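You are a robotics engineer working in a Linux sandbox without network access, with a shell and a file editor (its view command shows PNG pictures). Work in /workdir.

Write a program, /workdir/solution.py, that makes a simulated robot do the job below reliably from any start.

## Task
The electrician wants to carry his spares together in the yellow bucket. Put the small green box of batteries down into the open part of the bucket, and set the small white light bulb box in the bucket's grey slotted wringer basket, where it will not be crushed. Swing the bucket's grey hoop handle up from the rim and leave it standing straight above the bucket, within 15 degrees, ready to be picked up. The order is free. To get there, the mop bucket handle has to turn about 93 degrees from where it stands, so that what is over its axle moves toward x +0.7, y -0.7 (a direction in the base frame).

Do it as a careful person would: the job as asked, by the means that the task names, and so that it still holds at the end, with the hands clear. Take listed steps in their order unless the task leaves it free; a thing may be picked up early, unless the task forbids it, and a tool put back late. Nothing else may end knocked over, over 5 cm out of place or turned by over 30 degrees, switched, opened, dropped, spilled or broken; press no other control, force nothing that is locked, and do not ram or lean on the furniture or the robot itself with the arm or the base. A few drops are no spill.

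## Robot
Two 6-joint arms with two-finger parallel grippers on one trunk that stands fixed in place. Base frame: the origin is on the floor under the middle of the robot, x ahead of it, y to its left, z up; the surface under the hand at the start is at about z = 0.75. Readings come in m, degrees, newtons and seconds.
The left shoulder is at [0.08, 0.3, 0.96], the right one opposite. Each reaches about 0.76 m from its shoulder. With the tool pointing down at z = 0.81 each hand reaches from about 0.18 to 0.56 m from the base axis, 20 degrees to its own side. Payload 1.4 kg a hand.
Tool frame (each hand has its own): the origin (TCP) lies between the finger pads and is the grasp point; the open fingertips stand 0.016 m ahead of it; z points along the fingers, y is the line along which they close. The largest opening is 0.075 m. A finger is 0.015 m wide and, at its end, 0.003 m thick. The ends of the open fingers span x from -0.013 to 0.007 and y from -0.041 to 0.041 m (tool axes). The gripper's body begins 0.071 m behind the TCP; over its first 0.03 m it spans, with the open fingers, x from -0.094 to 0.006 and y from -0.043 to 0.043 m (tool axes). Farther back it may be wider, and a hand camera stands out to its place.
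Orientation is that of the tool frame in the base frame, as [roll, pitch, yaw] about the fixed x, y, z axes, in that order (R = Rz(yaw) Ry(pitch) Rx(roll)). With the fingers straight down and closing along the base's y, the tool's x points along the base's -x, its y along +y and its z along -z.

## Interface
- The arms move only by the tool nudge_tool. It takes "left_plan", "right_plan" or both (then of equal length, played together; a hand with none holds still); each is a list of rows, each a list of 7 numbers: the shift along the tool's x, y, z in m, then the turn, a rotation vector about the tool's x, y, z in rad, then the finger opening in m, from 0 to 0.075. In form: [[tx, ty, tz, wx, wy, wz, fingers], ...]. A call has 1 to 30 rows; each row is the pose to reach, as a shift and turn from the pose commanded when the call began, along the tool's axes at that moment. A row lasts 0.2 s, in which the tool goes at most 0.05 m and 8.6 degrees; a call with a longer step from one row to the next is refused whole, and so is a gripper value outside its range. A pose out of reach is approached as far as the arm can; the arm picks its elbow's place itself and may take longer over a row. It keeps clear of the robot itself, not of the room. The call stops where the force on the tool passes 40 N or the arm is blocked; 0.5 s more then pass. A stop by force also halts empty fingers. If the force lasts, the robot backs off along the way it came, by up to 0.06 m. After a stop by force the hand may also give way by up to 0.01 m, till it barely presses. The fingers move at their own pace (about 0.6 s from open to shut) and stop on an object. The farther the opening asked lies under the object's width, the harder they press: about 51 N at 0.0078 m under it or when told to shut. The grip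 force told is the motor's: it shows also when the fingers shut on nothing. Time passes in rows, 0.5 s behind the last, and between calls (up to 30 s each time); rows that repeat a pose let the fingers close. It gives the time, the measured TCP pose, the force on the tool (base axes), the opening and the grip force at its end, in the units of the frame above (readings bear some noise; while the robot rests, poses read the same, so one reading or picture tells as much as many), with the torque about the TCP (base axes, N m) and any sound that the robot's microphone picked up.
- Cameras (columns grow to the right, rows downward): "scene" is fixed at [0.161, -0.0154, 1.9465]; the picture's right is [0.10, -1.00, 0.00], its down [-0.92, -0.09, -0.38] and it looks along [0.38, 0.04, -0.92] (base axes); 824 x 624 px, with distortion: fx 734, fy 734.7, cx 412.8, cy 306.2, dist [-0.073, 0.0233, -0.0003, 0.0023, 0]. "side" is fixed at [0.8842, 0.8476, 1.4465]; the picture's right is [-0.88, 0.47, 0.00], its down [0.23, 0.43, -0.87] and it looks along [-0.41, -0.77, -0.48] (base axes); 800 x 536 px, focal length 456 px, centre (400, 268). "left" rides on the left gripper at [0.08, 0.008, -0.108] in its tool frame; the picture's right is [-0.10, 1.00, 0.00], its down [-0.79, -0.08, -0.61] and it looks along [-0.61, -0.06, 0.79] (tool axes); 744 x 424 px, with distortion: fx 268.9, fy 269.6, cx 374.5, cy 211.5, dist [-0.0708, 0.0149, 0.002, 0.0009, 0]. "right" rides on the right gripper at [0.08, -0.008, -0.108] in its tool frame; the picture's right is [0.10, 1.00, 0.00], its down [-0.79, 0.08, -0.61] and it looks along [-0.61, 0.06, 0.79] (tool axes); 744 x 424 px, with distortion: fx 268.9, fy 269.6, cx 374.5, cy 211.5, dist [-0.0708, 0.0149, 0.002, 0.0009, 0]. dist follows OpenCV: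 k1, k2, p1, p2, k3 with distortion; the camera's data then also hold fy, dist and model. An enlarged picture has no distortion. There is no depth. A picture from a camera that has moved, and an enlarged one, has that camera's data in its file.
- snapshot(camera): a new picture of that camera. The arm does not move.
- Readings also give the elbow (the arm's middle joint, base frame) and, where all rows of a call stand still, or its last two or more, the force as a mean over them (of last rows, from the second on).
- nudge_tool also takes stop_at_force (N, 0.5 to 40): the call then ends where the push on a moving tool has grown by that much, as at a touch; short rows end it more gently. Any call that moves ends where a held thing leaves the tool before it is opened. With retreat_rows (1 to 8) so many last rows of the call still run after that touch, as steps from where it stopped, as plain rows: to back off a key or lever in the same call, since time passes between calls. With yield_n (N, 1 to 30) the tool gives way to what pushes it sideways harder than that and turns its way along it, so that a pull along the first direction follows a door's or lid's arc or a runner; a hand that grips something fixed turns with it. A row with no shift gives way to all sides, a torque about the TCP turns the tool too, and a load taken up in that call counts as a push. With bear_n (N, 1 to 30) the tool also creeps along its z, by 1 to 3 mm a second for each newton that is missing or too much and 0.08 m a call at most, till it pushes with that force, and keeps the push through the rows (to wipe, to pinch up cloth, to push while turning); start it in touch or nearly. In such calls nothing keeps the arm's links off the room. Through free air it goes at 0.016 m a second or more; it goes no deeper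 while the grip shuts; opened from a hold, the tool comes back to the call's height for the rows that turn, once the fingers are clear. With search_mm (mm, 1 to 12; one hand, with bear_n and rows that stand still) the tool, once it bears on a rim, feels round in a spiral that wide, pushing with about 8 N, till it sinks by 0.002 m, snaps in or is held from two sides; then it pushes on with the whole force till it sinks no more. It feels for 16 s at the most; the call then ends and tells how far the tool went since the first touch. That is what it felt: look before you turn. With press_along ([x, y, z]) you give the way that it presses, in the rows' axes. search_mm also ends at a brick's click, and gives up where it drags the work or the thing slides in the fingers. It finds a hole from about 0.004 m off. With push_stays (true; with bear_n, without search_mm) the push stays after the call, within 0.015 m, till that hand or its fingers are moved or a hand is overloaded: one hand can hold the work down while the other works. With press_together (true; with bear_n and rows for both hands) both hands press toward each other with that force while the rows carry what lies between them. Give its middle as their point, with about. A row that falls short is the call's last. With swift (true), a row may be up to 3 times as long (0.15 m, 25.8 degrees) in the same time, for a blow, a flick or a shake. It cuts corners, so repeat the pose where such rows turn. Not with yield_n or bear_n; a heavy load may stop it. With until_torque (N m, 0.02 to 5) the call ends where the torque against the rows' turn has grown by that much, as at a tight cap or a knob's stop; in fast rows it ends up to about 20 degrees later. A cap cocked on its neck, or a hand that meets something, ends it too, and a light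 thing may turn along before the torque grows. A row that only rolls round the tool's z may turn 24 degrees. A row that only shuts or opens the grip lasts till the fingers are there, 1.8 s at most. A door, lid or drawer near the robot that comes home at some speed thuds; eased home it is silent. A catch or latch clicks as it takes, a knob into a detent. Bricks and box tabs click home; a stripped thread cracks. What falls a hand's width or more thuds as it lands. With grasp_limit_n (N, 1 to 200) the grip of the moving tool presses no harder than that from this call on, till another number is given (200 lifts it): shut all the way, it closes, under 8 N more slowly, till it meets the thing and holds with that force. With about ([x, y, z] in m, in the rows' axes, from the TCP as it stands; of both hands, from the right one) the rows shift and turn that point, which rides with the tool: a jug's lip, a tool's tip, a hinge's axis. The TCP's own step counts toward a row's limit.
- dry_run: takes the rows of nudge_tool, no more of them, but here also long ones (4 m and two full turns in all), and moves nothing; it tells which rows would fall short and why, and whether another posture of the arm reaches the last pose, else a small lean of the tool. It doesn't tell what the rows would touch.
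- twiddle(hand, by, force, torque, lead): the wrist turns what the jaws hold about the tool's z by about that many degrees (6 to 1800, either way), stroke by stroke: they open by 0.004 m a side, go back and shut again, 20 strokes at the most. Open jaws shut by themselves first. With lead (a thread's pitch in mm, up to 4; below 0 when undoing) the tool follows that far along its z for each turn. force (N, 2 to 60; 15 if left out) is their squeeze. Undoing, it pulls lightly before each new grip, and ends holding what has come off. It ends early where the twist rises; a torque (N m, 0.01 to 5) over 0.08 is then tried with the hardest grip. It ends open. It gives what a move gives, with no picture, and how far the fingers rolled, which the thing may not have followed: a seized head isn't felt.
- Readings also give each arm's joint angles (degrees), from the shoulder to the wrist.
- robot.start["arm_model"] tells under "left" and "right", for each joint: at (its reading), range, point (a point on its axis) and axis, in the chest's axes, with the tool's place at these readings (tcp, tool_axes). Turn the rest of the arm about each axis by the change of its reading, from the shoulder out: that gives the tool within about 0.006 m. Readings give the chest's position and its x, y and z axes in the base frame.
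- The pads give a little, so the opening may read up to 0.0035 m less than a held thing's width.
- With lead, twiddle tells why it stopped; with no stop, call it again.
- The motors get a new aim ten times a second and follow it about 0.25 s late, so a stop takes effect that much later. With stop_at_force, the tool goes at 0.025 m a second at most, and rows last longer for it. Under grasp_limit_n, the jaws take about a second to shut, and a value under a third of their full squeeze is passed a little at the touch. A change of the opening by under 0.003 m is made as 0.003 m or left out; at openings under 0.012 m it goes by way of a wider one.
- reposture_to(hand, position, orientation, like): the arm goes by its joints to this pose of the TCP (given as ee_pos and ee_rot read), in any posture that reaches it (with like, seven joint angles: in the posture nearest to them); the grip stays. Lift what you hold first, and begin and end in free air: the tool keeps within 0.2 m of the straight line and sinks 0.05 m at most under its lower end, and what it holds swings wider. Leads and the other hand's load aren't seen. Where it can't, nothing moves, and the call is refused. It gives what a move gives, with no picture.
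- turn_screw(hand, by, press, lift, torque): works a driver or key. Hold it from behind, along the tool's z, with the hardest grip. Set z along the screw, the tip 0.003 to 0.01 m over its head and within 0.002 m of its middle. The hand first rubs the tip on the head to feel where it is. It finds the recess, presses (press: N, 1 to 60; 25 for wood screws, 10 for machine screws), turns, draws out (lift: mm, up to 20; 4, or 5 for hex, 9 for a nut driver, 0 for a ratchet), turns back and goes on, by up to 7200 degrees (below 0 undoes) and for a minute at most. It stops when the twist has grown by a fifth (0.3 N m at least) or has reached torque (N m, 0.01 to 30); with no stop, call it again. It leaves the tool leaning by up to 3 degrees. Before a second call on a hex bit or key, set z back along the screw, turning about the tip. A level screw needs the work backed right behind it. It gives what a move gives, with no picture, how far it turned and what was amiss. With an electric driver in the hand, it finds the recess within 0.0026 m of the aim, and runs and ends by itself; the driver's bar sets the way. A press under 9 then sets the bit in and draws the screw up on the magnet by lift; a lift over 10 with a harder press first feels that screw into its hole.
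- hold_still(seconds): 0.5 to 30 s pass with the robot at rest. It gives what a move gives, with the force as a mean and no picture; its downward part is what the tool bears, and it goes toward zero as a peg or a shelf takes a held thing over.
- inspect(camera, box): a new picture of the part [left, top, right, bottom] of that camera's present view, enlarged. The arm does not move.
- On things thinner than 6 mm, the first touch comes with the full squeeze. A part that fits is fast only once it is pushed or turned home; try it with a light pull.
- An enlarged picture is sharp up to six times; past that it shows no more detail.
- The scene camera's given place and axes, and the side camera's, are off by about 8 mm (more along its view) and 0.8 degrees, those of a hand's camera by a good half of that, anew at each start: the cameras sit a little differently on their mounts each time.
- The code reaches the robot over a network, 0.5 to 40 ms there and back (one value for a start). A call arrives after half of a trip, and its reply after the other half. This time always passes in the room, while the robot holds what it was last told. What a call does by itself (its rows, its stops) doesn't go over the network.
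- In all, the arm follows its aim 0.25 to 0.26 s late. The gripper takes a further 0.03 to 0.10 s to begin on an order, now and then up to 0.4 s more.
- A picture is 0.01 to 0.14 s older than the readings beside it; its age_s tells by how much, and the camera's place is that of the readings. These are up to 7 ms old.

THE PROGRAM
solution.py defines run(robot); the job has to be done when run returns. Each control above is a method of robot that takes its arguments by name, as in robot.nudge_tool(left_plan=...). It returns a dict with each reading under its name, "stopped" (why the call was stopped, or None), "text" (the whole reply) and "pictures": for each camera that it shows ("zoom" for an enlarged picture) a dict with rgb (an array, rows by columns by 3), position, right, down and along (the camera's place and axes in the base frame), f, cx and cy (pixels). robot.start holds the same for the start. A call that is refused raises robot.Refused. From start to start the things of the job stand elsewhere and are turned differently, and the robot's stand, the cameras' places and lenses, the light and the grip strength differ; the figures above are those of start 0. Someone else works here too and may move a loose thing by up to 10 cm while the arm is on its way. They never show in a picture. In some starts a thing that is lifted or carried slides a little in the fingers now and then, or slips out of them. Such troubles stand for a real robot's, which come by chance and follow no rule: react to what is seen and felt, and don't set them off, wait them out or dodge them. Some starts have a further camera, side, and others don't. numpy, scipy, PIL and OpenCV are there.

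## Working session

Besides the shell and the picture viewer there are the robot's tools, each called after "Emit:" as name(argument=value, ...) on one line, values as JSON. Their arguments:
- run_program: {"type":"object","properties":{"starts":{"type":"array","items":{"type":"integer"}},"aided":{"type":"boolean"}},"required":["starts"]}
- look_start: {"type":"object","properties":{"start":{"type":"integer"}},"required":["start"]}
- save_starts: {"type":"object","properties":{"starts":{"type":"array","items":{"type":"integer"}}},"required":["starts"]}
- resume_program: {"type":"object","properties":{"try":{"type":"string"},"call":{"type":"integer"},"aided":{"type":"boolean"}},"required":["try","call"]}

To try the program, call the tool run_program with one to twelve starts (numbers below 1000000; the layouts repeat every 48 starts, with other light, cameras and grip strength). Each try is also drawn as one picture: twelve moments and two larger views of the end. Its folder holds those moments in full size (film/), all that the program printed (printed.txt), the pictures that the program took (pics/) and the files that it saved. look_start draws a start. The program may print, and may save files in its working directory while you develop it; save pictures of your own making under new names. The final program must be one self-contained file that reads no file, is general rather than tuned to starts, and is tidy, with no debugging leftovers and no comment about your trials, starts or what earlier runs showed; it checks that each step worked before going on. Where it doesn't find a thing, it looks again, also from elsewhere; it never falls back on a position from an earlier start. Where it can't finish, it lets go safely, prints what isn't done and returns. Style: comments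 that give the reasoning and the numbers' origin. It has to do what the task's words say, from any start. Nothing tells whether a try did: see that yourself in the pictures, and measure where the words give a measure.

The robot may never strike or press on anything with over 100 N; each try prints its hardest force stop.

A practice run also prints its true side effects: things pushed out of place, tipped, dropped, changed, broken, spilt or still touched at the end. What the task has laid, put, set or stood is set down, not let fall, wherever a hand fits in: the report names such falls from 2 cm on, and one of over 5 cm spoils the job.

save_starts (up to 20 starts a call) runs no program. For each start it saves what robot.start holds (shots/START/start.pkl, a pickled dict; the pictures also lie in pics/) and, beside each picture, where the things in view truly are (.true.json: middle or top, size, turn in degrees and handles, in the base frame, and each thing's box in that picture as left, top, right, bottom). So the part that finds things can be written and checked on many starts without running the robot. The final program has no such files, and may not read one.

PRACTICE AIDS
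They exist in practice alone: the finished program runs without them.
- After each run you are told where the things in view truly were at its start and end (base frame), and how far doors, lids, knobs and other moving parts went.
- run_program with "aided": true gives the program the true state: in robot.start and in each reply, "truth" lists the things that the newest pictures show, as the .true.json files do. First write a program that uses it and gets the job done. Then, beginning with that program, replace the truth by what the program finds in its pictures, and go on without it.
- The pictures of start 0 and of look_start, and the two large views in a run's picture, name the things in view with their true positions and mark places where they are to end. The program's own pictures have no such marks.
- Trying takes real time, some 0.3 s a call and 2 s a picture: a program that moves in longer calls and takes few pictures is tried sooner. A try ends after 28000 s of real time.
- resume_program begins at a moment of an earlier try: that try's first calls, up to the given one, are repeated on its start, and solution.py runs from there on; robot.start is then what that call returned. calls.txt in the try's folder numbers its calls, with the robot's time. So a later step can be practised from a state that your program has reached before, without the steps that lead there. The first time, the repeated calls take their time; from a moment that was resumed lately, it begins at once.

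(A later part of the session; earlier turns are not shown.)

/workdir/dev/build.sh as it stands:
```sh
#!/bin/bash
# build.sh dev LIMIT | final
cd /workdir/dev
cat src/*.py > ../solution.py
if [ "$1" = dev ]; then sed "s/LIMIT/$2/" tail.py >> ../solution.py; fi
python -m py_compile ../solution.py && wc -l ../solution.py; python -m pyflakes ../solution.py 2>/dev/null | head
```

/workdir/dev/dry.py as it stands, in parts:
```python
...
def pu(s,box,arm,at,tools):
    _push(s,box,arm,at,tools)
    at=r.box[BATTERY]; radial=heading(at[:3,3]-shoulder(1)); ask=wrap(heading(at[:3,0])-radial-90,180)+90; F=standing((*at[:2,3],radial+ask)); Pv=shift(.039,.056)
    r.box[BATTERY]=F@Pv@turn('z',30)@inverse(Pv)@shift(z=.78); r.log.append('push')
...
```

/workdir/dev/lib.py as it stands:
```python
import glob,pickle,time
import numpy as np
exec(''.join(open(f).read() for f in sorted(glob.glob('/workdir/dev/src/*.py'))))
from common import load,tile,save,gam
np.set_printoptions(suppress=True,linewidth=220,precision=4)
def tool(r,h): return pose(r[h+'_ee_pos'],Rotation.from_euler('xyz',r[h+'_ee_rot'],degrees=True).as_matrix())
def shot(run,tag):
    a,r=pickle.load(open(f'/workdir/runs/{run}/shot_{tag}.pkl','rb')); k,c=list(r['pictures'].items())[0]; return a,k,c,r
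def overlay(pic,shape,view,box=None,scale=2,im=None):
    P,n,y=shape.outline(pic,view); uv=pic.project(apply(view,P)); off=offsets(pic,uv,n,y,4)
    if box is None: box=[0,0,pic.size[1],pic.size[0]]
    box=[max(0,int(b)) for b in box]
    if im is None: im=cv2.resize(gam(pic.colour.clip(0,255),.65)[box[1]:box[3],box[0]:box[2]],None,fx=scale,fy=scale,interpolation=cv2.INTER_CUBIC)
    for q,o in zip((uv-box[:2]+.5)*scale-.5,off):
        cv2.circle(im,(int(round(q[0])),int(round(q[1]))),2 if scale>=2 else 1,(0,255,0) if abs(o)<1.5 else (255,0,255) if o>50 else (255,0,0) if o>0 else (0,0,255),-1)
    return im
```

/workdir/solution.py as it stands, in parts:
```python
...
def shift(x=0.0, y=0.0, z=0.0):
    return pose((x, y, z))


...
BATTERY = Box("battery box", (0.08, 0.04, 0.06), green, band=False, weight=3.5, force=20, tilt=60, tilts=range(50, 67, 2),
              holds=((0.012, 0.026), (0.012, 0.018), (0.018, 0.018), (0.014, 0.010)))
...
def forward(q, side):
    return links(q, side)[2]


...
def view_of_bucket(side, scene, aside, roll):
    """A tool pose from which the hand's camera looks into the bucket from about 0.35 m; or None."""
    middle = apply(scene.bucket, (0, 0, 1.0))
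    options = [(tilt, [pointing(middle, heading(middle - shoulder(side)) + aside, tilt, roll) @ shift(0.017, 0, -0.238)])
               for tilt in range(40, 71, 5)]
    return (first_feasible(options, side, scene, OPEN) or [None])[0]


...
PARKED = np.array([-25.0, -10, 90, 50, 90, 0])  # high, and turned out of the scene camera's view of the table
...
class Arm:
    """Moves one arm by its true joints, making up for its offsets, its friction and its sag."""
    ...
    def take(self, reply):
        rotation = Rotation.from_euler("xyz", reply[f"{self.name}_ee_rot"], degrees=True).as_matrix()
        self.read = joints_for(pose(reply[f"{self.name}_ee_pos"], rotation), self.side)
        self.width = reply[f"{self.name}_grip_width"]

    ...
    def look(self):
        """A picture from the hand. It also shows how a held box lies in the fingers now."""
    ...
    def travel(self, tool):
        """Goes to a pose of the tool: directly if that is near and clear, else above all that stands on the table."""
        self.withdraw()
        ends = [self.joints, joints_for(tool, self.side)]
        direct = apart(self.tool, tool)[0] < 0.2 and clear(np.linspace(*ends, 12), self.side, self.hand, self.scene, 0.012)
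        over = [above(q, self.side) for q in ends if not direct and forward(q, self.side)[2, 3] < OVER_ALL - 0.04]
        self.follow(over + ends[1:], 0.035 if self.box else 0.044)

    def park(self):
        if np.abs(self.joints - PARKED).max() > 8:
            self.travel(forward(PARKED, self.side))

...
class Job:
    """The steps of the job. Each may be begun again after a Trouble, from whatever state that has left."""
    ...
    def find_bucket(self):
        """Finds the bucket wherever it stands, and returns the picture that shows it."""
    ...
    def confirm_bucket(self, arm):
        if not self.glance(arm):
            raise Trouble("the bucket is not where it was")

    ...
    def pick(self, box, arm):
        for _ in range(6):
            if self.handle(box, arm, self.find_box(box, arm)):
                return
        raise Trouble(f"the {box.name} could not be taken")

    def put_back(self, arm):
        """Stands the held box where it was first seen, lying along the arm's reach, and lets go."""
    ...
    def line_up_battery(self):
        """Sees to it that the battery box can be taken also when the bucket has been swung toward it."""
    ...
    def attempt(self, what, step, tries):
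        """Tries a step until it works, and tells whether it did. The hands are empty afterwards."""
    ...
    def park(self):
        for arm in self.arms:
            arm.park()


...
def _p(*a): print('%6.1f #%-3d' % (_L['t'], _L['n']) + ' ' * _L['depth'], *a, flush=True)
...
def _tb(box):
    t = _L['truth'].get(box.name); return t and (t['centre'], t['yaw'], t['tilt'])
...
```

```bash
cd /workdir/dev; export OMP_NUM_THREADS=1; sed -i 's/ask=wrap(heading(at\[:3,0\])-radial-90,180)+90; F=standing/ask=wrap(heading(at[:3,0])-radial+90,180)-90; F=standing/' dry.py; timeout 300 python dry.py "[10,11,20]"
cat > exp3.py <<'E'
def _cal(self):
    self.find_bucket(); arm = self.left
    for aside, roll in ((20, 0), (0, 0), (-22, -60)):
        view = view_of_bucket(arm.side, self.scene, aside, roll)
        if view is not None: arm.travel(view); self.confirm_bucket(arm)
    arm.park()
_letgo = Arm.let_go
def _lg(s, *a):
    s.robot.snapshot(camera='left'); _p('EXP before let go', _tb(BATTERY)); _letgo(s, *a)
Arm.let_go = _lg
def _run(robot):
    job = Job(robot); _cal(job)
    def step():
        job.line_up_battery(); job.pick(BATTERY, job.left); job.left.travel(shift(z=0.05) @ job.left.tool); job.left.look(); job.put_back(job.left)
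    job.attempt('exp', step, 2)
    A = job.left; A.park()
    r = robot.snapshot(camera='scene'); _p('END', _tb(BATTERY))
    A.aim = A.aim + [1, -1, 1, 2, -2, 2]
    A.travel(forward(PARKED + [10, 5, -10, 0, 0, 0], 1)); _p('EXP adrift', A.read - A.aim)
    T = forward(A.aim, 1)
    r = robot.reposture_to(hand='left', position=[float(v) for v in T[:3, 3]], orientation=[float(v) for v in Rotation.from_matrix(T[:3, :3]).as_euler('xyz', degrees=True)], like=[float(v) for v in np.insert(A.aim, 2, 0)])
    A.take(r); _p('EXP repostured', A.read - A.aim, r['text'][:400].replace('\n', ' | '))
    A.park(); _p('EXP after', A.read - A.aim)
    A.travel(forward(PARKED + [20, 15, -10, 0, 0, 0], 1)); _p('EXP after', A.read - A.aim)
E
./build.sh dev 3000; cat exp3.py >> ../solution.py; python -m py_compile ../solution.py
```

```text
10 ['clr 21 uv -67 0 lean 4', 'push', 'twist', 'swing', 'clr 7 uv 58 35 lean 16 ld 11 28', 'swing', 'OK'] t 215 calls 92 pics 34 {'lower:bucket': 5}
11 ['clr 22 uv -67 1 lean 2', 'push', 'twist', 'swing', 'clr 7 uv 58 34 lean 17 ld 11 27', 'swing', 'OK'] t 218 calls 92 pics 34 {'find_bucket:flask': 10, 'lower:bucket': 5}
20 ['clr 22 uv -67 1 lean 0', 'push', 'swing', 'clr 6 uv 54 43 lean 14 ld 13 18', 'swing', 'OK'] t 200 calls 84 pics 32 {'find_bucket:flask': 15, 'lower:bucket': 5}
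1828 ../solution.py
```

Emit:
run_program(starts=[7,10,11,20,36,4], aided=true)

```text
start 7: the program ran to its end; ended at 187 s after 96 calls; force stops 0; side effects: none; picture: runs/017_start7/film.png
truly, at the start (base frame, m): battery box middle [0.784, 0.415, 0.78], turned -102.0 degrees; mop bucket middle [0.613, 0.012, 0.895], turned -135.0 degrees; bulb box middle [0.349, -0.116, 0.8], turned 45.0 degrees; mop bucket top [0.567, -0.034, 0.907], turned -135.0 degrees; mop bucket handle middle [0.547, 0.077, 0.991], turned to 93.0 degrees (shut 93.0, open -93.0); checked napkin middle [0.384, -0.4, 0.75], its own corners [[0.437, -0.533, 0.751], [0.517, -0.352, 0.751], [0.335, -0.272, 0.751], [0.256, -0.453, 0.751]], 100% lying open; tea flask middle [0.544, -0.209, 0.862], turned 53.0 degrees; flask cap middle [0.544, -0.209, 0.966], turned 53.0 degrees; mug middle [0.656, -0.46, 0.796], turned 83.0 degrees
truly, at the end (base frame, m): battery box middle [0.792, 0.415, 0.78], turned 5.0 degrees; mop bucket middle [0.613, 0.012, 0.895], turned -135.0 degrees; bulb box middle [0.349, -0.116, 0.8], turned 45.0 degrees; mop bucket top [0.567, -0.034, 0.907], turned -135.0 degrees; mop bucket handle middle [0.547, 0.077, 0.991], turned to 93.0 degrees (shut 93.0, open -93.0); flask cap middle [0.544, -0.209, 0.966], turned 53.0 degrees; checked napkin middle [0.384, -0.4, 0.75], its own corners [[0.437, -0.533, 0.751], [0.517, -0.352, 0.751], [0.335, -0.272, 0.751], [0.256, -0.453, 0.751]], 100% lying open; tea flask middle [0.544, -0.209, 0.862], turned 53.0 degrees; mug middle [0.656, -0.46, 0.796], turned 83.0 degrees
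truly, parts that move: mop bucket handle turns from 93 (shut) to -93 (open) degrees: 93 at the start, 93 to 93 on the way, 93 at the end
187 s: real time 543 s, cpu 21 s

start 10: the program ran to its end; ended at 165 s after 87 calls; force stops 0; side effects: none; picture: runs/017_start10/film.png
truly, at the start (base frame, m): battery box middle [0.792, 0.392, 0.78], turned -81.0 degrees; mop bucket middle [0.577, -0.024, 0.895], turned -135.0 degrees; bulb box middle [0.314, -0.151, 0.8], turned 45.0 degrees; mop bucket top [0.531, -0.07, 0.907], turned -135.0 degrees; mop bucket handle middle [0.512, 0.042, 0.991], turned to 93.0 degrees (shut 93.0, open -93.0); checked napkin middle [0.349, -0.435, 0.75], its own corners [[0.402, -0.568, 0.751], [0.481, -0.388, 0.751], [0.3, -0.307, 0.751], [0.221, -0.488, 0.751]], 100% lying open; tea flask middle [0.509, -0.244, 0.862], turned 53.0 degrees; flask cap middle [0.509, -0.244, 0.966], turned 53.0 degrees; mug middle [0.62, -0.496, 0.796], turned 83.0 degrees
truly, at the end (base frame, m): battery box middle [0.792, 0.392, 0.78], turned -3.0 degrees; mop bucket middle [0.577, -0.024, 0.895], turned -135.0 degrees; bulb box middle [0.314, -0.151, 0.8], turned 45.0 degrees; mop bucket top [0.531, -0.07, 0.907], turned -135.0 degrees; mop bucket handle middle [0.512, 0.042, 0.991], turned to 93.0 degrees (shut 93.0, open -93.0); flask cap middle [0.509, -0.244, 0.966], turned 53.0 degrees; tea flask middle [0.509, -0.244, 0.862], turned 53.0 degrees; checked napkin middle [0.349, -0.435, 0.75], its own corners [[0.402, -0.568, 0.751], [0.481, -0.388, 0.751], [0.3, -0.307, 0.751], [0.221, -0.488, 0.751]], 100% lying open; mug middle [0.62, -0.496, 0.796], turned 83.0 degrees
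truly, parts that move: mop bucket handle turns from 93 (shut) to -93 (open) degrees: 93 at the start, 93 to 93 on the way, 93 at the end
165 s: real time 484 s, cpu 19 s

start 11: the program ran to its end; ended at 277 s after 123 calls; force stops 0; side effects: none; picture: runs/017_start11/film.png
truly, at the start (base frame, m): battery box middle [0.795, 0.288, 0.78], turned 76.0 degrees; mop bucket middle [0.613, -0.059, 0.895], turned -135.0 degrees; bulb box middle [0.349, -0.186, 0.8], turned 45.0 degrees; mop bucket top [0.567, -0.105, 0.907], turned -135.0 degrees; mop bucket handle middle [0.547, 0.006, 0.991], turned to 93.0 degrees (shut 93.0, open -93.0); tea flask middle [0.544, -0.279, 0.862], turned 53.0 degrees; flask cap middle [0.544, -0.279, 0.966], turned 53.0 degrees; checked napkin middle [0.384, -0.47, 0.75], its own corners [[0.437, -0.604, 0.751], [0.517, -0.423, 0.751], [0.335, -0.342, 0.751], [0.256, -0.523, 0.751]], 100% lying open; mug middle [0.656, -0.531, 0.796], turned 83.0 degrees; seeded roll middle [0.755, -0.068, 0.775]
truly, at the end (base frame, m): battery box middle [0.798, 0.281, 0.78], turned 75.0 degrees; mop bucket middle [0.613, -0.059, 0.895], turned -135.0 degrees; bulb box middle [0.349, -0.186, 0.8], turned 45.0 degrees; mop bucket top [0.567, -0.105, 0.907], turned -135.0 degrees; mop bucket handle middle [0.547, 0.006, 0.991], turned to 93.0 degrees (shut 93.0, open -93.0); flask cap middle [0.544, -0.279, 0.966], turned 53.0 degrees; checked napkin middle [0.384, -0.47, 0.75], its own corners [[0.437, -0.604, 0.751], [0.517, -0.423, 0.751], [0.335, -0.342, 0.751], [0.256, -0.523, 0.751]], 100% lying open; mug middle [0.656, -0.531, 0.796], turned 83.0 degrees
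truly, parts that move: mop bucket handle turns from 93 (shut) to -93 (open) degrees: 93 at the start, 93 to 93 on the way, 93 at the end
34 s: Trouble with exp: the battery box is out of reach.
262 s: Trouble with exp: the battery box is out of reach.
262 s: Not done: exp.
277 s: real time 789 s, cpu 50 s

start 20: the program ran to its end; ended at 133 s after 77 calls; force stops 0; side effects: none; picture: runs/017_start20/film.png
truly, at the start (base frame, m): battery box middle [0.767, 0.409, 0.78], turned -72.0 degrees; mop bucket middle [0.613, 0.012, 0.895], turned -135.0 degrees; bulb box middle [0.349, -0.116, 0.8], turned 45.0 degrees; mop bucket top [0.567, -0.034, 0.907], turned -135.0 degrees; mop bucket handle middle [0.547, 0.077, 0.991], turned to 93.0 degrees (shut 93.0, open -93.0); checked napkin middle [0.384, -0.4, 0.75], its own corners [[0.437, -0.533, 0.751], [0.517, -0.352, 0.751], [0.335, -0.272, 0.751], [0.256, -0.453, 0.751]], 100% lying open; tea flask middle [0.544, -0.209, 0.862], turned 53.0 degrees; flask cap middle [0.544, -0.209, 0.966], turned 53.0 degrees; mug middle [0.656, -0.46, 0.796], turned 83.0 degrees
truly, at the end (base frame, m): battery box middle [0.772, 0.411, 0.78], turned -1.0 degrees; mop bucket middle [0.613, 0.012, 0.895], turned -135.0 degrees; bulb box middle [0.349, -0.116, 0.8], turned 45.0 degrees; mop bucket top [0.567, -0.034, 0.907], turned -135.0 degrees; mop bucket handle middle [0.547, 0.077, 0.991], turned to 93.0 degrees (shut 93.0, open -93.0); flask cap middle [0.544, -0.209, 0.966], turned 53.0 degrees; checked napkin middle [0.384, -0.4, 0.75], its own corners [[0.437, -0.533, 0.751], [0.517, -0.352, 0.751], [0.335, -0.272, 0.751], [0.256, -0.453, 0.751]], 100% lying open; tea flask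 middle [0.544, -0.209, 0.862], turned 53.0 degrees; mug middle [0.656, -0.46, 0.796], turned 83.0 degrees
truly, parts that move: mop bucket handle turns from 93 (shut) to -93 (open) degrees: 93 at the start, 93 to 93 on the way, 93 at the end
133 s: real time 376 s, cpu 12 s

start 36: the program ran to its end; ended at 99 s after 56 calls; force stops 0; side effects: none; picture: runs/017_start36/film.png
truly, at the start (base frame, m): battery box middle [0.79, 0.388, 0.78], turned -106.0 degrees; mop bucket middle [0.577, -0.024, 0.895], turned -135.0 degrees; bulb box middle [0.314, -0.151, 0.8], turned 45.0 degrees; mop bucket top [0.531, -0.07, 0.907], turned -135.0 degrees; mop bucket handle middle [0.512, 0.042, 0.991], turned to 93.0 degrees (shut 93.0, open -93.0); checked napkin middle [0.349, -0.435, 0.75], its own corners [[0.402, -0.568, 0.751], [0.481, -0.388, 0.751], [0.3, -0.307, 0.751], [0.221, -0.488, 0.751]], 100% lying open; tea flask middle [0.509, -0.244, 0.862], turned 53.0 degrees; flask cap middle [0.509, -0.244, 0.966], turned 53.0 degrees; mug middle [0.62, -0.496, 0.796], turned 83.0 degrees
truly, at the end (base frame, m): battery box middle [0.799, 0.386, 0.78], turned -179.0 degrees; mop bucket middle [0.577, -0.024, 0.895], turned -135.0 degrees; bulb box middle [0.314, -0.151, 0.8], turned 45.0 degrees; mop bucket top [0.531, -0.07, 0.907], turned -135.0 degrees; mop bucket handle middle [0.512, 0.042, 0.991], turned to 93.0 degrees (shut 93.0, open -93.0); flask cap middle [0.509, -0.244, 0.966], turned 53.0 degrees; tea flask middle [0.509, -0.244, 0.862], turned 53.0 degrees; checked napkin middle [0.349, -0.435, 0.75], its own corners [[0.402, -0.568, 0.751], [0.481, -0.388, 0.751], [0.3, -0.307, 0.751], [0.221, -0.488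, 0.751]], 100% lying open; mug middle [0.62, -0.496, 0.796], turned 83.0 degrees
truly, parts that move: mop bucket handle turns from 93 (shut) to -93 (open) degrees: 93 at the start, 93 to 93 on the way, 93 at the end
99 s: real time 307 s, cpu 14 s

start 4: the program ran to its end; ended at 89 s after 48 calls; force stops 0; side effects: none; picture: runs/017_start4/film.png
truly, at the start (base frame, m): battery box middle [0.763, 0.397, 0.78], turned -54.0 degrees; mop bucket middle [0.613, 0.012, 0.895], turned -135.0 degrees; bulb box middle [0.349, -0.116, 0.8], turned 45.0 degrees; mop bucket top [0.567, -0.034, 0.907], turned -135.0 degrees; mop bucket handle middle [0.547, 0.077, 0.991], turned to 93.0 degrees (shut 93.0, open -93.0); checked napkin middle [0.384, -0.4, 0.75], its own corners [[0.437, -0.533, 0.751], [0.517, -0.352, 0.751], [0.335, -0.272, 0.751], [0.256, -0.453, 0.751]], 100% lying open; tea flask middle [0.544, -0.209, 0.862], turned 53.0 degrees; flask cap middle [0.544, -0.209, 0.966], turned 53.0 degrees; mug middle [0.656, -0.46, 0.796], turned 83.0 degrees
truly, at the end (base frame, m): battery box middle [0.771, 0.399, 0.78], turned -1.0 degrees; mop bucket middle [0.613, 0.012, 0.895], turned -135.0 degrees; bulb box middle [0.349, -0.116, 0.8], turned 45.0 degrees; mop bucket top [0.567, -0.034, 0.907], turned -135.0 degrees; mop bucket handle middle [0.547, 0.077, 0.991], turned to 93.0 degrees (shut 93.0, open -93.0); flask cap middle [0.544, -0.209, 0.966], turned 53.0 degrees; checked napkin middle [0.384, -0.4, 0.75], its own corners [[0.437, -0.533, 0.751], [0.517, -0.352, 0.751], [0.335, -0.272, 0.751], [0.256, -0.453, 0.751]], 100% lying open; tea flask middle [0.544, -0.209, 0.862], turned 53.0 degrees
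truly, parts that move: mop bucket handle turns from 93 (shut) to -93 (open) degrees: 93 at the start, 93 to 93 on the way, 93 at the end
89 s: real time 278 s, cpu 10 s
```

```bash
cd /workdir/runs; ls 017_start7; for k in 7 11; do echo == $k; grep -v "follow\|measure_bucket\| open " 017_start$k/trace.txt | cut -c1-230; done
```

```text
calls.txt
film
film.png
log.pkl
pics
printed.txt
solution.py
trace.txt
== 7
   0.0 #0   find_bucket 
  22.4 #10  attempt exp
  22.4 #10   line_up_battery 
  22.4 #13    enlarged 8: [(0.65, [0.795, 0.414, 0.78]), (0.63, [0.794, 0.414, 0.78]), (0.48, [0.776, 0.404, 0.78])] true ([0.784, 0.415, 0.78], -102.0, 0)
  27.6 #15    close_up [0.7936 0.4143 0.7803] yaw 77.5 up [0. 0. 1.] like 0.66 believed [0.7946 0.4139 0.78  ] like 0.63 true ([0.784, 0.415, 0.78], -102.0, 0)
  27.6 #15    handle battery box
  32.3 #17     close_up [0.7916 0.4212 0.7807] yaw 77.7 up [-0.    0.01  1.  ] like 0.52 believed [0.7936 0.4143 0.7803] like 0.29 true ([0.784, 0.415, 0.78], -102.0, 0)
  36.6 #19     push R 0.742 askew 68 tool [0.7834 0.4801 0.7868] az 9 tilt 75
  48.0 #24      EXP before let go ([0.78, 0.398, 0.78], -87.0, 0)
  49.9 #25    handle load 
  56.0 #28    close_up [0.7888 0.3964 0.7817] yaw 91.6 up [0.   0.01 1.  ] like 0.69 believed [0.7936 0.4143 0.7803] like 0.18 true ([0.78, 0.398, 0.78], -87.0, 0)
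  56.0 #28    handle battery box
  60.3 #30     close_up [0.7889 0.4027 0.7791] yaw 93.4 up [0.   0.01 1.  ] like 0.57 believed [0.7888 0.3964 0.7817] like 0.24 true ([0.78, 0.398, 0.78], -87.0, 0)
  63.3 #31     push R 0.736 askew 85 tool [0.7669 0.4641 0.7878] az 1 tilt 65
  73.3 #36      EXP before let go ([0.781, 0.38, 0.78], -80.0, 0)
  75.3 #37    handle load 
  80.4 #40    close_up [0.7918 0.3795 0.7814] yaw 98.9 up [-0.    0.01  1.  ] like 0.69 believed [0.7888 0.3964 0.7817] like 0.24 true ([0.781, 0.38, 0.78], -80.0, 0)
  80.4 #40    handle battery box
  84.7 #42     close_up [0.7897 0.3831 0.7792] yaw 98.3 up [-0.01  0.01  1.  ] like 0.54 believed [0.7918 0.3795 0.7814] like 0.25 true ([0.781, 0.38, 0.78], -80.0, 0)
  87.8 #43     push R 0.734 askew -88 tool [0.7636 0.4459 0.7866] az -8 tilt 70
  98.1 #48      EXP before let go ([0.786, 0.359, 0.78], -73.0, 0)
 100.1 #49    handle load 
 105.7 #52    close_up [0.7961 0.3587 0.7825] yaw 106.3 up [0.   0.01 1.  ] like 0.68 believed [0.7918 0.3795 0.7814] like 0.25 true ([0.786, 0.359, 0.78], -73.0, 0)
 105.7 #52    handle battery box
 110.1 #54     close_up [0.7942 0.3631 0.779 ] yaw 107.4 up [0.   0.01 1.  ] like 0.58 believed [0.7961 0.3587 0.7825] like 0.20 true ([0.786, 0.359, 0.78], -73.0, 0)
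 113.2 #55     push R 0.737 askew -78 tool [0.7602 0.4236 0.7877] az -9 tilt 65
 122.7 #60      EXP before let go ([0.79, 0.326, 0.78], -45.0, 0)
 124.7 #61    handle load 
 130.0 #64    close_up [0.805  0.3236 0.7789] yaw 133.6 up [-0.02  0.01  1.  ] like 0.72 believed [0.7961 0.3587 0.7825] like 0.12 true ([0.79, 0.326, 0.78], -45.0, 0)
 130.0 #64    handle battery box
 133.3 #66     close_up [0.7977 0.3257 0.7804] yaw 134.8 up [-0. -0.  1.] like 0.70 believed [0.805  0.3236 0.7789] like 0.58 true ([0.79, 0.326, 0.78], -45.0, 0)
 135.6 #67     twist R 0.738 askew -47 tool [0.779  0.3372 0.7924] az -9 tilt 62
 141.8 #69      grip (12.0, np.float64(0.032), 0.06999999999999999) True w 0.0407
 145.6 #71      EXP before let go ([0.775, 0.329, 0.78], 14.0, 0)
 149.4 #73    handle load 
 149.4 #73   pick 
 151.3 #75    close_up [0.7798 0.3302 0.7801] yaw 15.0 up [ 0.01 -0.    1.  ] like 0.72 believed [0.805  0.3236 0.7789] like 0.13 true ([0.775, 0.329, 0.78], 14.0, 0)
 151.3 #75    handle battery box
 154.3 #77     close_up [0.7792 0.3274 0.7832] yaw 14.2 up [ 0.01 -0.01  1.  ] like 0.78 believed [0.7798 0.3302 0.7801] like 0.34 true ([0.775, 0.329, 0.78], 14.0, 0)
 156.0 #78     lift R 0.720 askew 12 tool [0.752  0.3208 0.7872] az 11 tilt 60
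 163.4 #81      grip (20, np.float64(0.032), np.float64(0.045)) True w 0.0407
 165.8 #82    handle load [-0.0115  0.      0.0259] yaw 180.0 up [ 0.86 -0.   -0.51]
 167.3 #84   in_hand step [-0. -0.  0.  0.  0.  0.] like 0.39 true ([0.768, 0.329, 0.875], 13.0, 2)
 167.3 #84   put_back 
 167.3 #85    in_hand step [-0. -0.  0.  0.  0.  0.] like 0.39 true ([0.768, 0.329, 0.875], 13.0, 1)
 177.2 #90  attempt exp True cpu 21
 181.3 #92  END ([0.792, 0.415, 0.78], 5.0, 0)
 182.9 #93  EXP adrift [-1.0677  0.4684 -0.2254 -1.6268  2.1183 -2.1065]
 183.7 #94  EXP repostured [-0.1925  0.2925 -0.0058 -0.6835  0.3681 -0.3491] t: 183.7 | left_ee_pos: [0.4409, 0.4032, 1.1686] | left_ee_rot: [178.5, 54.9, -167.3] | left_wrist_force: [4.6, 2.1, 5.2] | left_moment: [0.08, 0.05, 0.0
 185.2 #95  EXP after [ 0.3715  0.4976 -0.4953 -0.1942 -0.0344 -0.2791]
 187.1 #96  EXP after [-0.2237 -0.4005  0.2054  0.1235 -0.0539  0.0809]
 187.1 #96  PRINT real time 543 s, cpu 21 s
== 11
   0.0 #0   find_bucket 
  23.2 #10  attempt exp
  23.2 #10   line_up_battery 
  23.2 #12    enlarged 24: [(0.67, [0.805, 0.289, 0.78]), (0.47, [0.81, 0.309, 0.78]), (0.44, [0.816, 0.324, 0.78])] true ([0.795, 0.288, 0.78], 76.0, 0)
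  28.0 #14    close_up [0.8124 0.279  0.7792] yaw 74.7 up [0.   0.01 1.  ] like 0.66 believed [0.8048 0.2889 0.78  ] like 0.16 true ([0.795, 0.288, 0.78], 76.0, 0)
  28.0 #14    handle battery box
  34.0 #16     close_up [0.8213 0.2851 0.7762] yaw 75.4 up [0.01 0.   1.  ] like 0.50 believed [0.8124 0.279  0.7792] like 0.40 true ([0.795, 0.288, 0.78], 76.0, 0)
  34.0 #16   PRINT Trouble with exp: the battery box is out of reach.
  34.0 #16   find_bucket 
  41.6 #18   HOOP seen 93.0 true 93.0
  41.6 #18   line_up_battery 
  47.3 #20    close_up [0.8159 0.2808 0.7787] yaw 73.8 up [0. 0. 1.] like 0.65 believed [0.8124 0.279  0.7792] like 0.48 true ([0.795, 0.288, 0.78], 76.0, 0)
  47.3 #20    handle battery box
  53.7 #22     close_up [0.8133 0.2823 0.7784] yaw 73.2 up [-0.    0.01  1.  ] like 0.52 believed [0.8159 0.2808 0.7787] like 0.36 true ([0.795, 0.288, 0.78], 76.0, 0)
  57.3 #23     push R 0.753 askew 75 tool [0.7987 0.3437 0.7858] az -1 tilt 70
  69.3 #29      EXP before let go ([0.795, 0.288, 0.78], 76.0, 0)
  71.3 #30    handle load 
  76.5 #33    close_up [0.8124 0.2785 0.7759] yaw 74.9 up [0.   0.01 1.  ] like 0.70 believed [0.8159 0.2808 0.7787] like 0.40 true ([0.795, 0.288, 0.78], 76.0, 0)
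  76.5 #33    handle battery box
  81.5 #35     close_up [0.8213 0.2852 0.7767] yaw 76.2 up [ 0.01 -0.    1.  ] like 0.50 believed [0.8124 0.2785 0.7759] like 0.34 true ([0.795, 0.288, 0.78], 76.0, 0)
  85.3 #36     push R 0.761 askew 77 tool [0.8034 0.3471 0.7828] az -1 tilt 75
  96.6 #41      EXP before let go ([0.795, 0.287, 0.78], 76.0, 0)
  98.5 #42    handle load 
 104.2 #45    close_up [0.8128 0.2781 0.7796] yaw 75.5 up [0.01 0.02 1.  ] like 0.68 believed [0.8124 0.2785 0.7759] like 0.47 true ([0.795, 0.287, 0.78], 76.0, 0)
 104.2 #45    handle battery box
 109.2 #47     close_up [0.8208 0.2843 0.7754] yaw 76.4 up [0.01 0.   1.  ] like 0.51 believed [0.8128 0.2781 0.7796] like 0.35 true ([0.795, 0.287, 0.78], 76.0, 0)
 113.2 #48     push R 0.761 askew 78 tool [0.8028 0.3462 0.7816] az -1 tilt 75
 126.8 #55      EXP before let go ([0.795, 0.284, 0.78], 78.0, 0)
 128.8 #56    handle load 
 134.0 #59    close_up [0.8124 0.2753 0.7801] yaw 77.5 up [0.   0.02 1.  ] like 0.66 believed [0.8128 0.2781 0.7796] like 0.41 true ([0.795, 0.284, 0.78], 78.0, 0)
 134.0 #59    handle battery box
 139.0 #61     close_up [0.8199 0.2817 0.7759] yaw 77.8 up [0. 0. 1.] like 0.49 believed [0.8124 0.2753 0.7801] like 0.34 true ([0.795, 0.284, 0.78], 78.0, 0)
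 142.5 #62     push R 0.760 askew 79 tool [0.801  0.3439 0.7834] az -1 tilt 70
 156.3 #69      EXP before let go ([0.794, 0.282, 0.78], 80.0, 0)
 158.2 #70    handle load 
 163.9 #73    close_up [0.8124 0.2723 0.7837] yaw 78.6 up [-0.    0.02  1.  ] like 0.71 believed [0.8124 0.2753 0.7801] like 0.49 true ([0.794, 0.282, 0.78], 80.0, 0)
 163.9 #73    handle battery box
 168.7 #75     close_up [0.8105 0.2758 0.7787] yaw 79.3 up [-0. -0.  1.] like 0.47 believed [0.8124 0.2723 0.7837] like 0.21 true ([0.794, 0.282, 0.78], 80.0, 0)
 172.1 #76     push R 0.751 askew 81 tool [0.8022 0.338  0.7862] az -2 tilt 70
 185.8 #83      EXP before let go ([0.797, 0.281, 0.78], 76.0, 0)
 187.7 #84    handle load 
 187.7 #84   pick 
 192.6 #87    close_up [0.816  0.2717 0.7804] yaw 75.3 up [0.   0.02 1.  ] like 0.66 believed [0.8124 0.2723 0.7837] like 0.48 true ([0.797, 0.281, 0.78], 76.0, 0)
 192.6 #87    handle battery box
 198.7 #89     close_up [0.8173 0.2757 0.7773] yaw 76.9 up [0.01 0.01 1.  ] like 0.52 believed [0.816  0.2717 0.7804] like 0.34 true ([0.797, 0.281, 0.78], 76.0, 0)
 204.9 #91     push R 0.758 askew 79 tool [0.7993 0.338  0.7848] az -2 tilt 70
 218.3 #98      EXP before let go ([0.797, 0.281, 0.78], 76.0, 0)
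 220.3 #99    handle load 
 225.5 #102   close_up [0.8088 0.2718 0.7671] yaw 76.1 up [0.   0.03 1.  ] like 0.66 believed [0.816  0.2717 0.7804] like 0.22 true ([0.797, 0.281, 0.78], 76.0, 0)
 225.5 #102   handle battery box
 231.2 #104    close_up [0.8147 0.2748 0.7778] yaw 74.9 up [0.01 0.02 1.  ] like 0.53 believed [0.8088 0.2718 0.7671] like 0.21 true ([0.797, 0.281, 0.78], 76.0, 0)
 236.9 #106    push R 0.755 askew 77 tool [0.8042 0.3366 0.784 ] az -2 tilt 75
 247.8 #111     EXP before let go ([0.798, 0.281, 0.78], 75.0, 0)
 249.8 #112   handle load 
 255.0 #115   close_up [0.8161 0.271  0.7795] yaw 74.2 up [0.   0.01 1.  ] like 0.66 believed [0.8088 0.2718 0.7671] like 0.31 true ([0.798, 0.281, 0.78], 75.0, 0)
 255.0 #115   handle battery box
 262.3 #117    close_up [0.8233 0.278  0.776 ] yaw 74.9 up [0. 0. 1.] like 0.50 believed [0.8161 0.271  0.7795] like 0.35 true ([0.798, 0.281, 0.78], 75.0, 0)
 262.3 #117  PRINT Trouble with exp: the battery box is out of reach.
 262.3 #117  PRINT Not done: exp.
 262.3 #117 attempt exp False cpu 50
 271.1 #119 END ([0.798, 0.281, 0.78], 75.0, 0)
 272.6 #120 EXP adrift [-1.0738  0.4399 -0.2171 -1.6196  1.9179 -2.3996]
 273.4 #121 EXP repostured [-0.2214  0.6149 -0.5875 -0.3229  0.044  -0.5445] t: 273.4 | left_ee_pos: [0.4341, 0.4032, 1.1575] | left_ee_rot: [-179.9, 51.5, -164.7] | left_wrist_force: [2.7, 1.1, 3.8] | left_moment: [0.08, -0.02, -
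 274.9 #122 EXP after [ 0.1886  0.2391 -0.0634 -0.1339  0.0868 -0.0316]
 276.8 #123 EXP after [-0.549  -0.3404  0.3636  0.2088 -0.5177 -0.2176]
 276.8 #123 PRINT real time 789 s, cpu 50 s
```

```bash
cd /workdir/runs; sed -n 1,60p 017_start11/trace.txt | cut -c1-215; ls 017_start11/pics | head -30
```

```text
   0.0 #0   find_bucket 
   4.4 #1    follow l err [-0.4 -0.6 -3.8] 1.0deg sag [ 3.  2. -2.] q [-25. -10.  90.  50.  90.   1.] F [-0.2, -1.3, 0.8] w 0.0750 f [0.  0.  0.3]
   7.7 #2    follow r err [-3.3 -0.9  1. ] 0.6deg sag [ 1. -0.  1.] q [-25. -11.  91.  50.  90.   0.] F [2.2, 0.0, 2.6] w 0.0750 f [ 0.   0.  -0.1]
   7.7 #3    measure_bucket True 0.91 [ 0.606  -0.0643 44.7787] true ([0.613, -0.059], 45.0, 0, 93.0) L [0. 0. 0. 0. 0. 0.] R [0. 0. 0. 0. 0. 0.]
  13.5 #4   follow l err [ 0.4 -0.6 -1. ] 0.4deg sag [ 0. -1. -1.] q [ 48.  24.  48.  63. 116.  24.] F [2.7, -2.6, 3.0] w 0.0750 f [0.  0.  0.3]
  13.5 #5   measure_bucket True 0.76 [ 0.6234 -0.0611 45.0346] true ([0.613, -0.059], 45.0, 0, 93.0) L [ 1.  -0.2 -0.1 -2.2  0.5 -0.2] R [-0. -0. -0. -0. -0. -0.]
  16.1 #6   follow l err [ 0.1 -0.7 -0.8] 0.2deg sag [-1.  2.  6.] q [33. 17. 60. 53. 90. -0.] F [-1.8, 0.4, -1.6] w 0.0750 f [0.  0.  0.4]
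  16.1 #7   measure_bucket True 0.83 [ 0.6252 -0.0615 44.7974] true ([0.613, -0.059], 45.0, 0, 93.0) L [ 0.8 -0.3 -0.1 -2.5  0.2 -0.6] R [-0. -0. -0. -0. -0. -0.]
  19.4 #8   follow l err [ 1.2 -0.5 -2.1] 0.3deg sag [0. 0. 0.] q [14. 34. 35. 69. 60. 31.] F [2.3, -0.2, 2.6] w 0.0750 f [0.  0.  0.5]
  19.4 #9   measure_bucket True 0.92 [ 0.6262 -0.0625 44.5887] true ([0.613, -0.059], 45.0, 0, 93.0) L [ 0.5 -0.3 -0.2 -2.5 -0.1 -0.8] R [-0. -0. -0. -0. -0. -0.]
  23.2 #10  follow l err [-0.8  2.1  4.2] 0.9deg sag [-1.  0.  0.] q [-25. -10.  90.  50.  90.  -0.] F [2.7, 0.4, 3.1] w 0.0750 f [0.  0.  0.2]
  23.2 #10  attempt exp
  23.2 #10   line_up_battery 
  23.2 #10    open 0.075
  23.2 #12    enlarged 24: [(0.67, [0.805, 0.289, 0.78]), (0.47, [0.81, 0.309, 0.78]), (0.44, [0.816, 0.324, 0.78])] true ([0.795, 0.288, 0.78], 76.0, 0)
  28.0 #13    follow l err [0.3 0.5 3.8] 0.4deg sag [-1. -2. -9.] q [ 1. 59. 45. 30. 90.  0.] F [-0.5, -0.3, 0.6] w 0.0750 f [ 0.   0.  -0.3]
  28.0 #14    close_up [0.8124 0.279  0.7792] yaw 74.7 up [0.   0.01 1.  ] like 0.66 believed [0.8048 0.2889 0.78  ] like 0.16 true ([0.795, 0.288, 0.78], 76.0, 0)
  28.0 #14    handle battery box
  34.0 #15     follow l err [-1.4 -0.4 -1.7] 0.4deg sag [ -3.   1. -10.] q [ -9.  72.  63. -24.  80.  86.] F [4.4, 0.5, 0.3] w 0.0750 f [ 0.   0.  -0.1]
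  34.0 #16     close_up [0.8213 0.2851 0.7762] yaw 75.4 up [0.01 0.   1.  ] like 0.50 believed [0.8124 0.279  0.7792] like 0.40 true ([0.795, 0.288, 0.78], 76.0, 0)
  34.0 #16   PRINT Trouble with exp: the battery box is out of reach.
  34.0 #16   find_bucket 
  41.6 #17    follow l err [-0.7  1.8  3.1] 0.8deg sag [-4. -1. -3.] q [-25. -10.  90.  50.  90.  -0.] F [3.1, 0.2, 3.0] w 0.0750 f [ 0.   0.  -0.4]
  41.6 #18    measure_bucket True 0.91 [ 0.6197 -0.0635 45.1024] true ([0.613, -0.059], 45.0, 0, 93.0) L [ 0.5 -0.3 -0.2 -2.5 -0.1 -0.8] R [-0. -0. -0. -0. -0. -0.]
  41.6 #18   HOOP seen 93.0 true 93.0
  41.6 #18   line_up_battery 
  41.6 #18    open 0.075
  47.3 #19    follow l err [ 0.1 -4.7  0. ] 0.6deg sag [-1.  1. -5.] q [ 2. 63. 39. 33. 90.  0.] F [-14.0, 0.4, -1.0] w 0.0750 f [ 0.  0. -0.]
  47.3 #20    close_up [0.8159 0.2808 0.7787] yaw 73.8 up [0. 0. 1.] like 0.65 believed [0.8124 0.279  0.7792] like 0.48 true ([0.795, 0.288, 0.78], 76.0, 0)
  47.3 #20    handle battery box
  53.7 #21     follow l err [-0.6 -0.7  1.7] 0.1deg sag [ -3.   1. -11.] q [ -9.  71.  64. -25.  80.  86.] F [0.9, 0.3, 2.3] w 0.0750 f [ 0.   0.  -0.1]
  53.7 #22     close_up [0.8133 0.2823 0.7784] yaw 73.2 up [-0.    0.01  1.  ] like 0.52 believed [0.8159 0.2808 0.7787] like 0.36 true ([0.795, 0.288, 0.78], 76.0, 0)
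  57.3 #23     follow l err [-0.8  1.  -1. ] 0.1deg sag [-1.  2. -2.] q [-10.  71.  65. -25.  80.  86.] F [-0.3, -0.3, 1.1] w 0.0750 f [ 0.  0. -0.]
  57.3 #23     push R 0.753 askew 75 tool [0.7987 0.3437 0.7858] az -1 tilt 70
  58.4 #24      open 0.000
  61.1 #25      follow l err [ 4.2  1.6 11.8] 1.3deg sag [ -5.  -3. -18.] q [ -9.  91.  31. -13.  80.  87.] F [-1.5, -0.9, 2.8] w 0.0000 f [ 0.   0.  -0.6]
  62.5 #26      follow l err [-0.5  0.2 -2.5] 0.6deg sag [-3. -4. -9.] q [ -9.  91.  32. -13.  80.  86.] F [-0.4, 0.4, 1.9] w 0.0000 f [ 0.   0.  -0.4]
  64.6 #27      follow l err [ -3.1   0.8 -10.7] 1.3deg sag [ 4. -2. 14.] q [ -8.  88.  40. -17.  82.  87.] F [4.2, 0.1, -3.1] w 0.0000 f [ 0.   0.  -0.4]
  69.3 #28      follow l err [-3.2 -4.8 -8.5] 1.7deg sag [ 2. -2. 11.] q [ -4.  74.  71. -34.  84.  88.] F [6.8, 1.5, -3.0] w 0.0000 f [-1.1 -1.3  0. ]
  69.3 #29      EXP before let go ([0.795, 0.288, 0.78], 76.0, 0)
  69.3 #29      open 0.000
  71.3 #30      follow l err [-1.9 -0.6 -4.6] 0.7deg sag [ 2.  2. 10.] q [ -5.  59.  89. -36.  83.  88.] F [5.2, 0.2, -3.3] w 0.0000 f [0. 0. 0.]
  71.3 #30    handle load 
  72.8 #31    open 0.075
  76.5 #32    follow l err [ 4.2  0.8 -3.8] 0.3deg sag [-5. -2. -2.] q [ 1. 67. 32. 35. 90.  0.] F [4.7, -0.1, 1.0] w 0.0750 f [0.  0.  0.3]
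  76.5 #33    close_up [0.8124 0.2785 0.7759] yaw 74.9 up [0.   0.01 1.  ] like 0.70 believed [0.8159 0.2808 0.7787] like 0.40 true ([0.795, 0.288, 0.78], 76.0, 0)
  76.5 #33    handle battery box
  81.5 #34     follow l err [0.1 0.  1.8] 0.2deg sag [ -3.   1. -10.] q [ -9.  74.  65. -34.  79.  87.] F [-0.5, 0.1, 1.7] w 0.0750 f [0.  0.  0.1]
  81.5 #35     close_up [0.8213 0.2852 0.7767] yaw 76.2 up [ 0.01 -0.    1.  ] like 0.50 believed [0.8124 0.2785 0.7759] like 0.34 true ([0.795, 0.288, 0.78], 76.0, 0)
  85.3 #36     follow l err [0.6 2.2 0.7] 0.2deg sag [-1.  1. -6.] q [-10.  75.  64. -33.  79.  87.] F [-4.7, -0.4, 2.5] w 0.0750 f [0.  0.  0.1]
  85.3 #36     push R 0.761 askew 77 tool [0.8034 0.3471 0.7828] az -1 tilt 75
  86.4 #37      open 0.000
  89.5 #38      follow l err [ 0.4  1.3 -0.3] 0.3deg sag [-1. -3. -6.] q [ -9.  97.  26. -18.  80.  87.] F [2.2, 0.1, 1.8] w 0.0000 f [0. 0. 0.]
  91.9 #39      follow l err [-2.3  1.2 -7.3] 0.7deg sag [ 4. -2. 14.] q [ -8.  93.  36. -23.  82.  88.] F [-8.8, -1.3, 3.0] w 0.0000 f [0. 0. 0.]
  96.6 #40      follow l err [-4.2 -5.9 -9. ] 1.4deg sag [ 3. -2. 12.] q [ -4.  78.  69. -41.  84.  89.] F [8.5, 0.9, -5.6] w 0.0000 f [-1.1 -1.4  0. ]
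  96.6 #41      EXP before let go ([0.795, 0.287, 0.78], 76.0, 0)
  96.6 #41      open 0.000
  98.5 #42      follow l err [-1.9  0.3 -4.7] 0.7deg sag [ 2.  1. 10.] q [ -4.  63.  89. -45.  84.  88.] F [5.4, 0.6, -2.8] w 0.0000 f [0. 0. 0.]
  98.5 #42    handle load 
 100.5 #43    open 0.075
000_left.json
000_left.png
000_right.json
000_right.png
000_scene.json
000_scene.png
000_side.json
000_side.png
004_scene.json
004_scene.png
007_left.json
007_left.png
009_left.json
009_left.png
012_left.json
012_left.png
014_scene.json
014_scene.png
015_zoom.json
015_zoom.png
017_left.json
017_left.png
020_left.json
020_left.png
023_scene.json
023_scene.png
026_left.json
026_left.png
029_left.json
029_left.png
```

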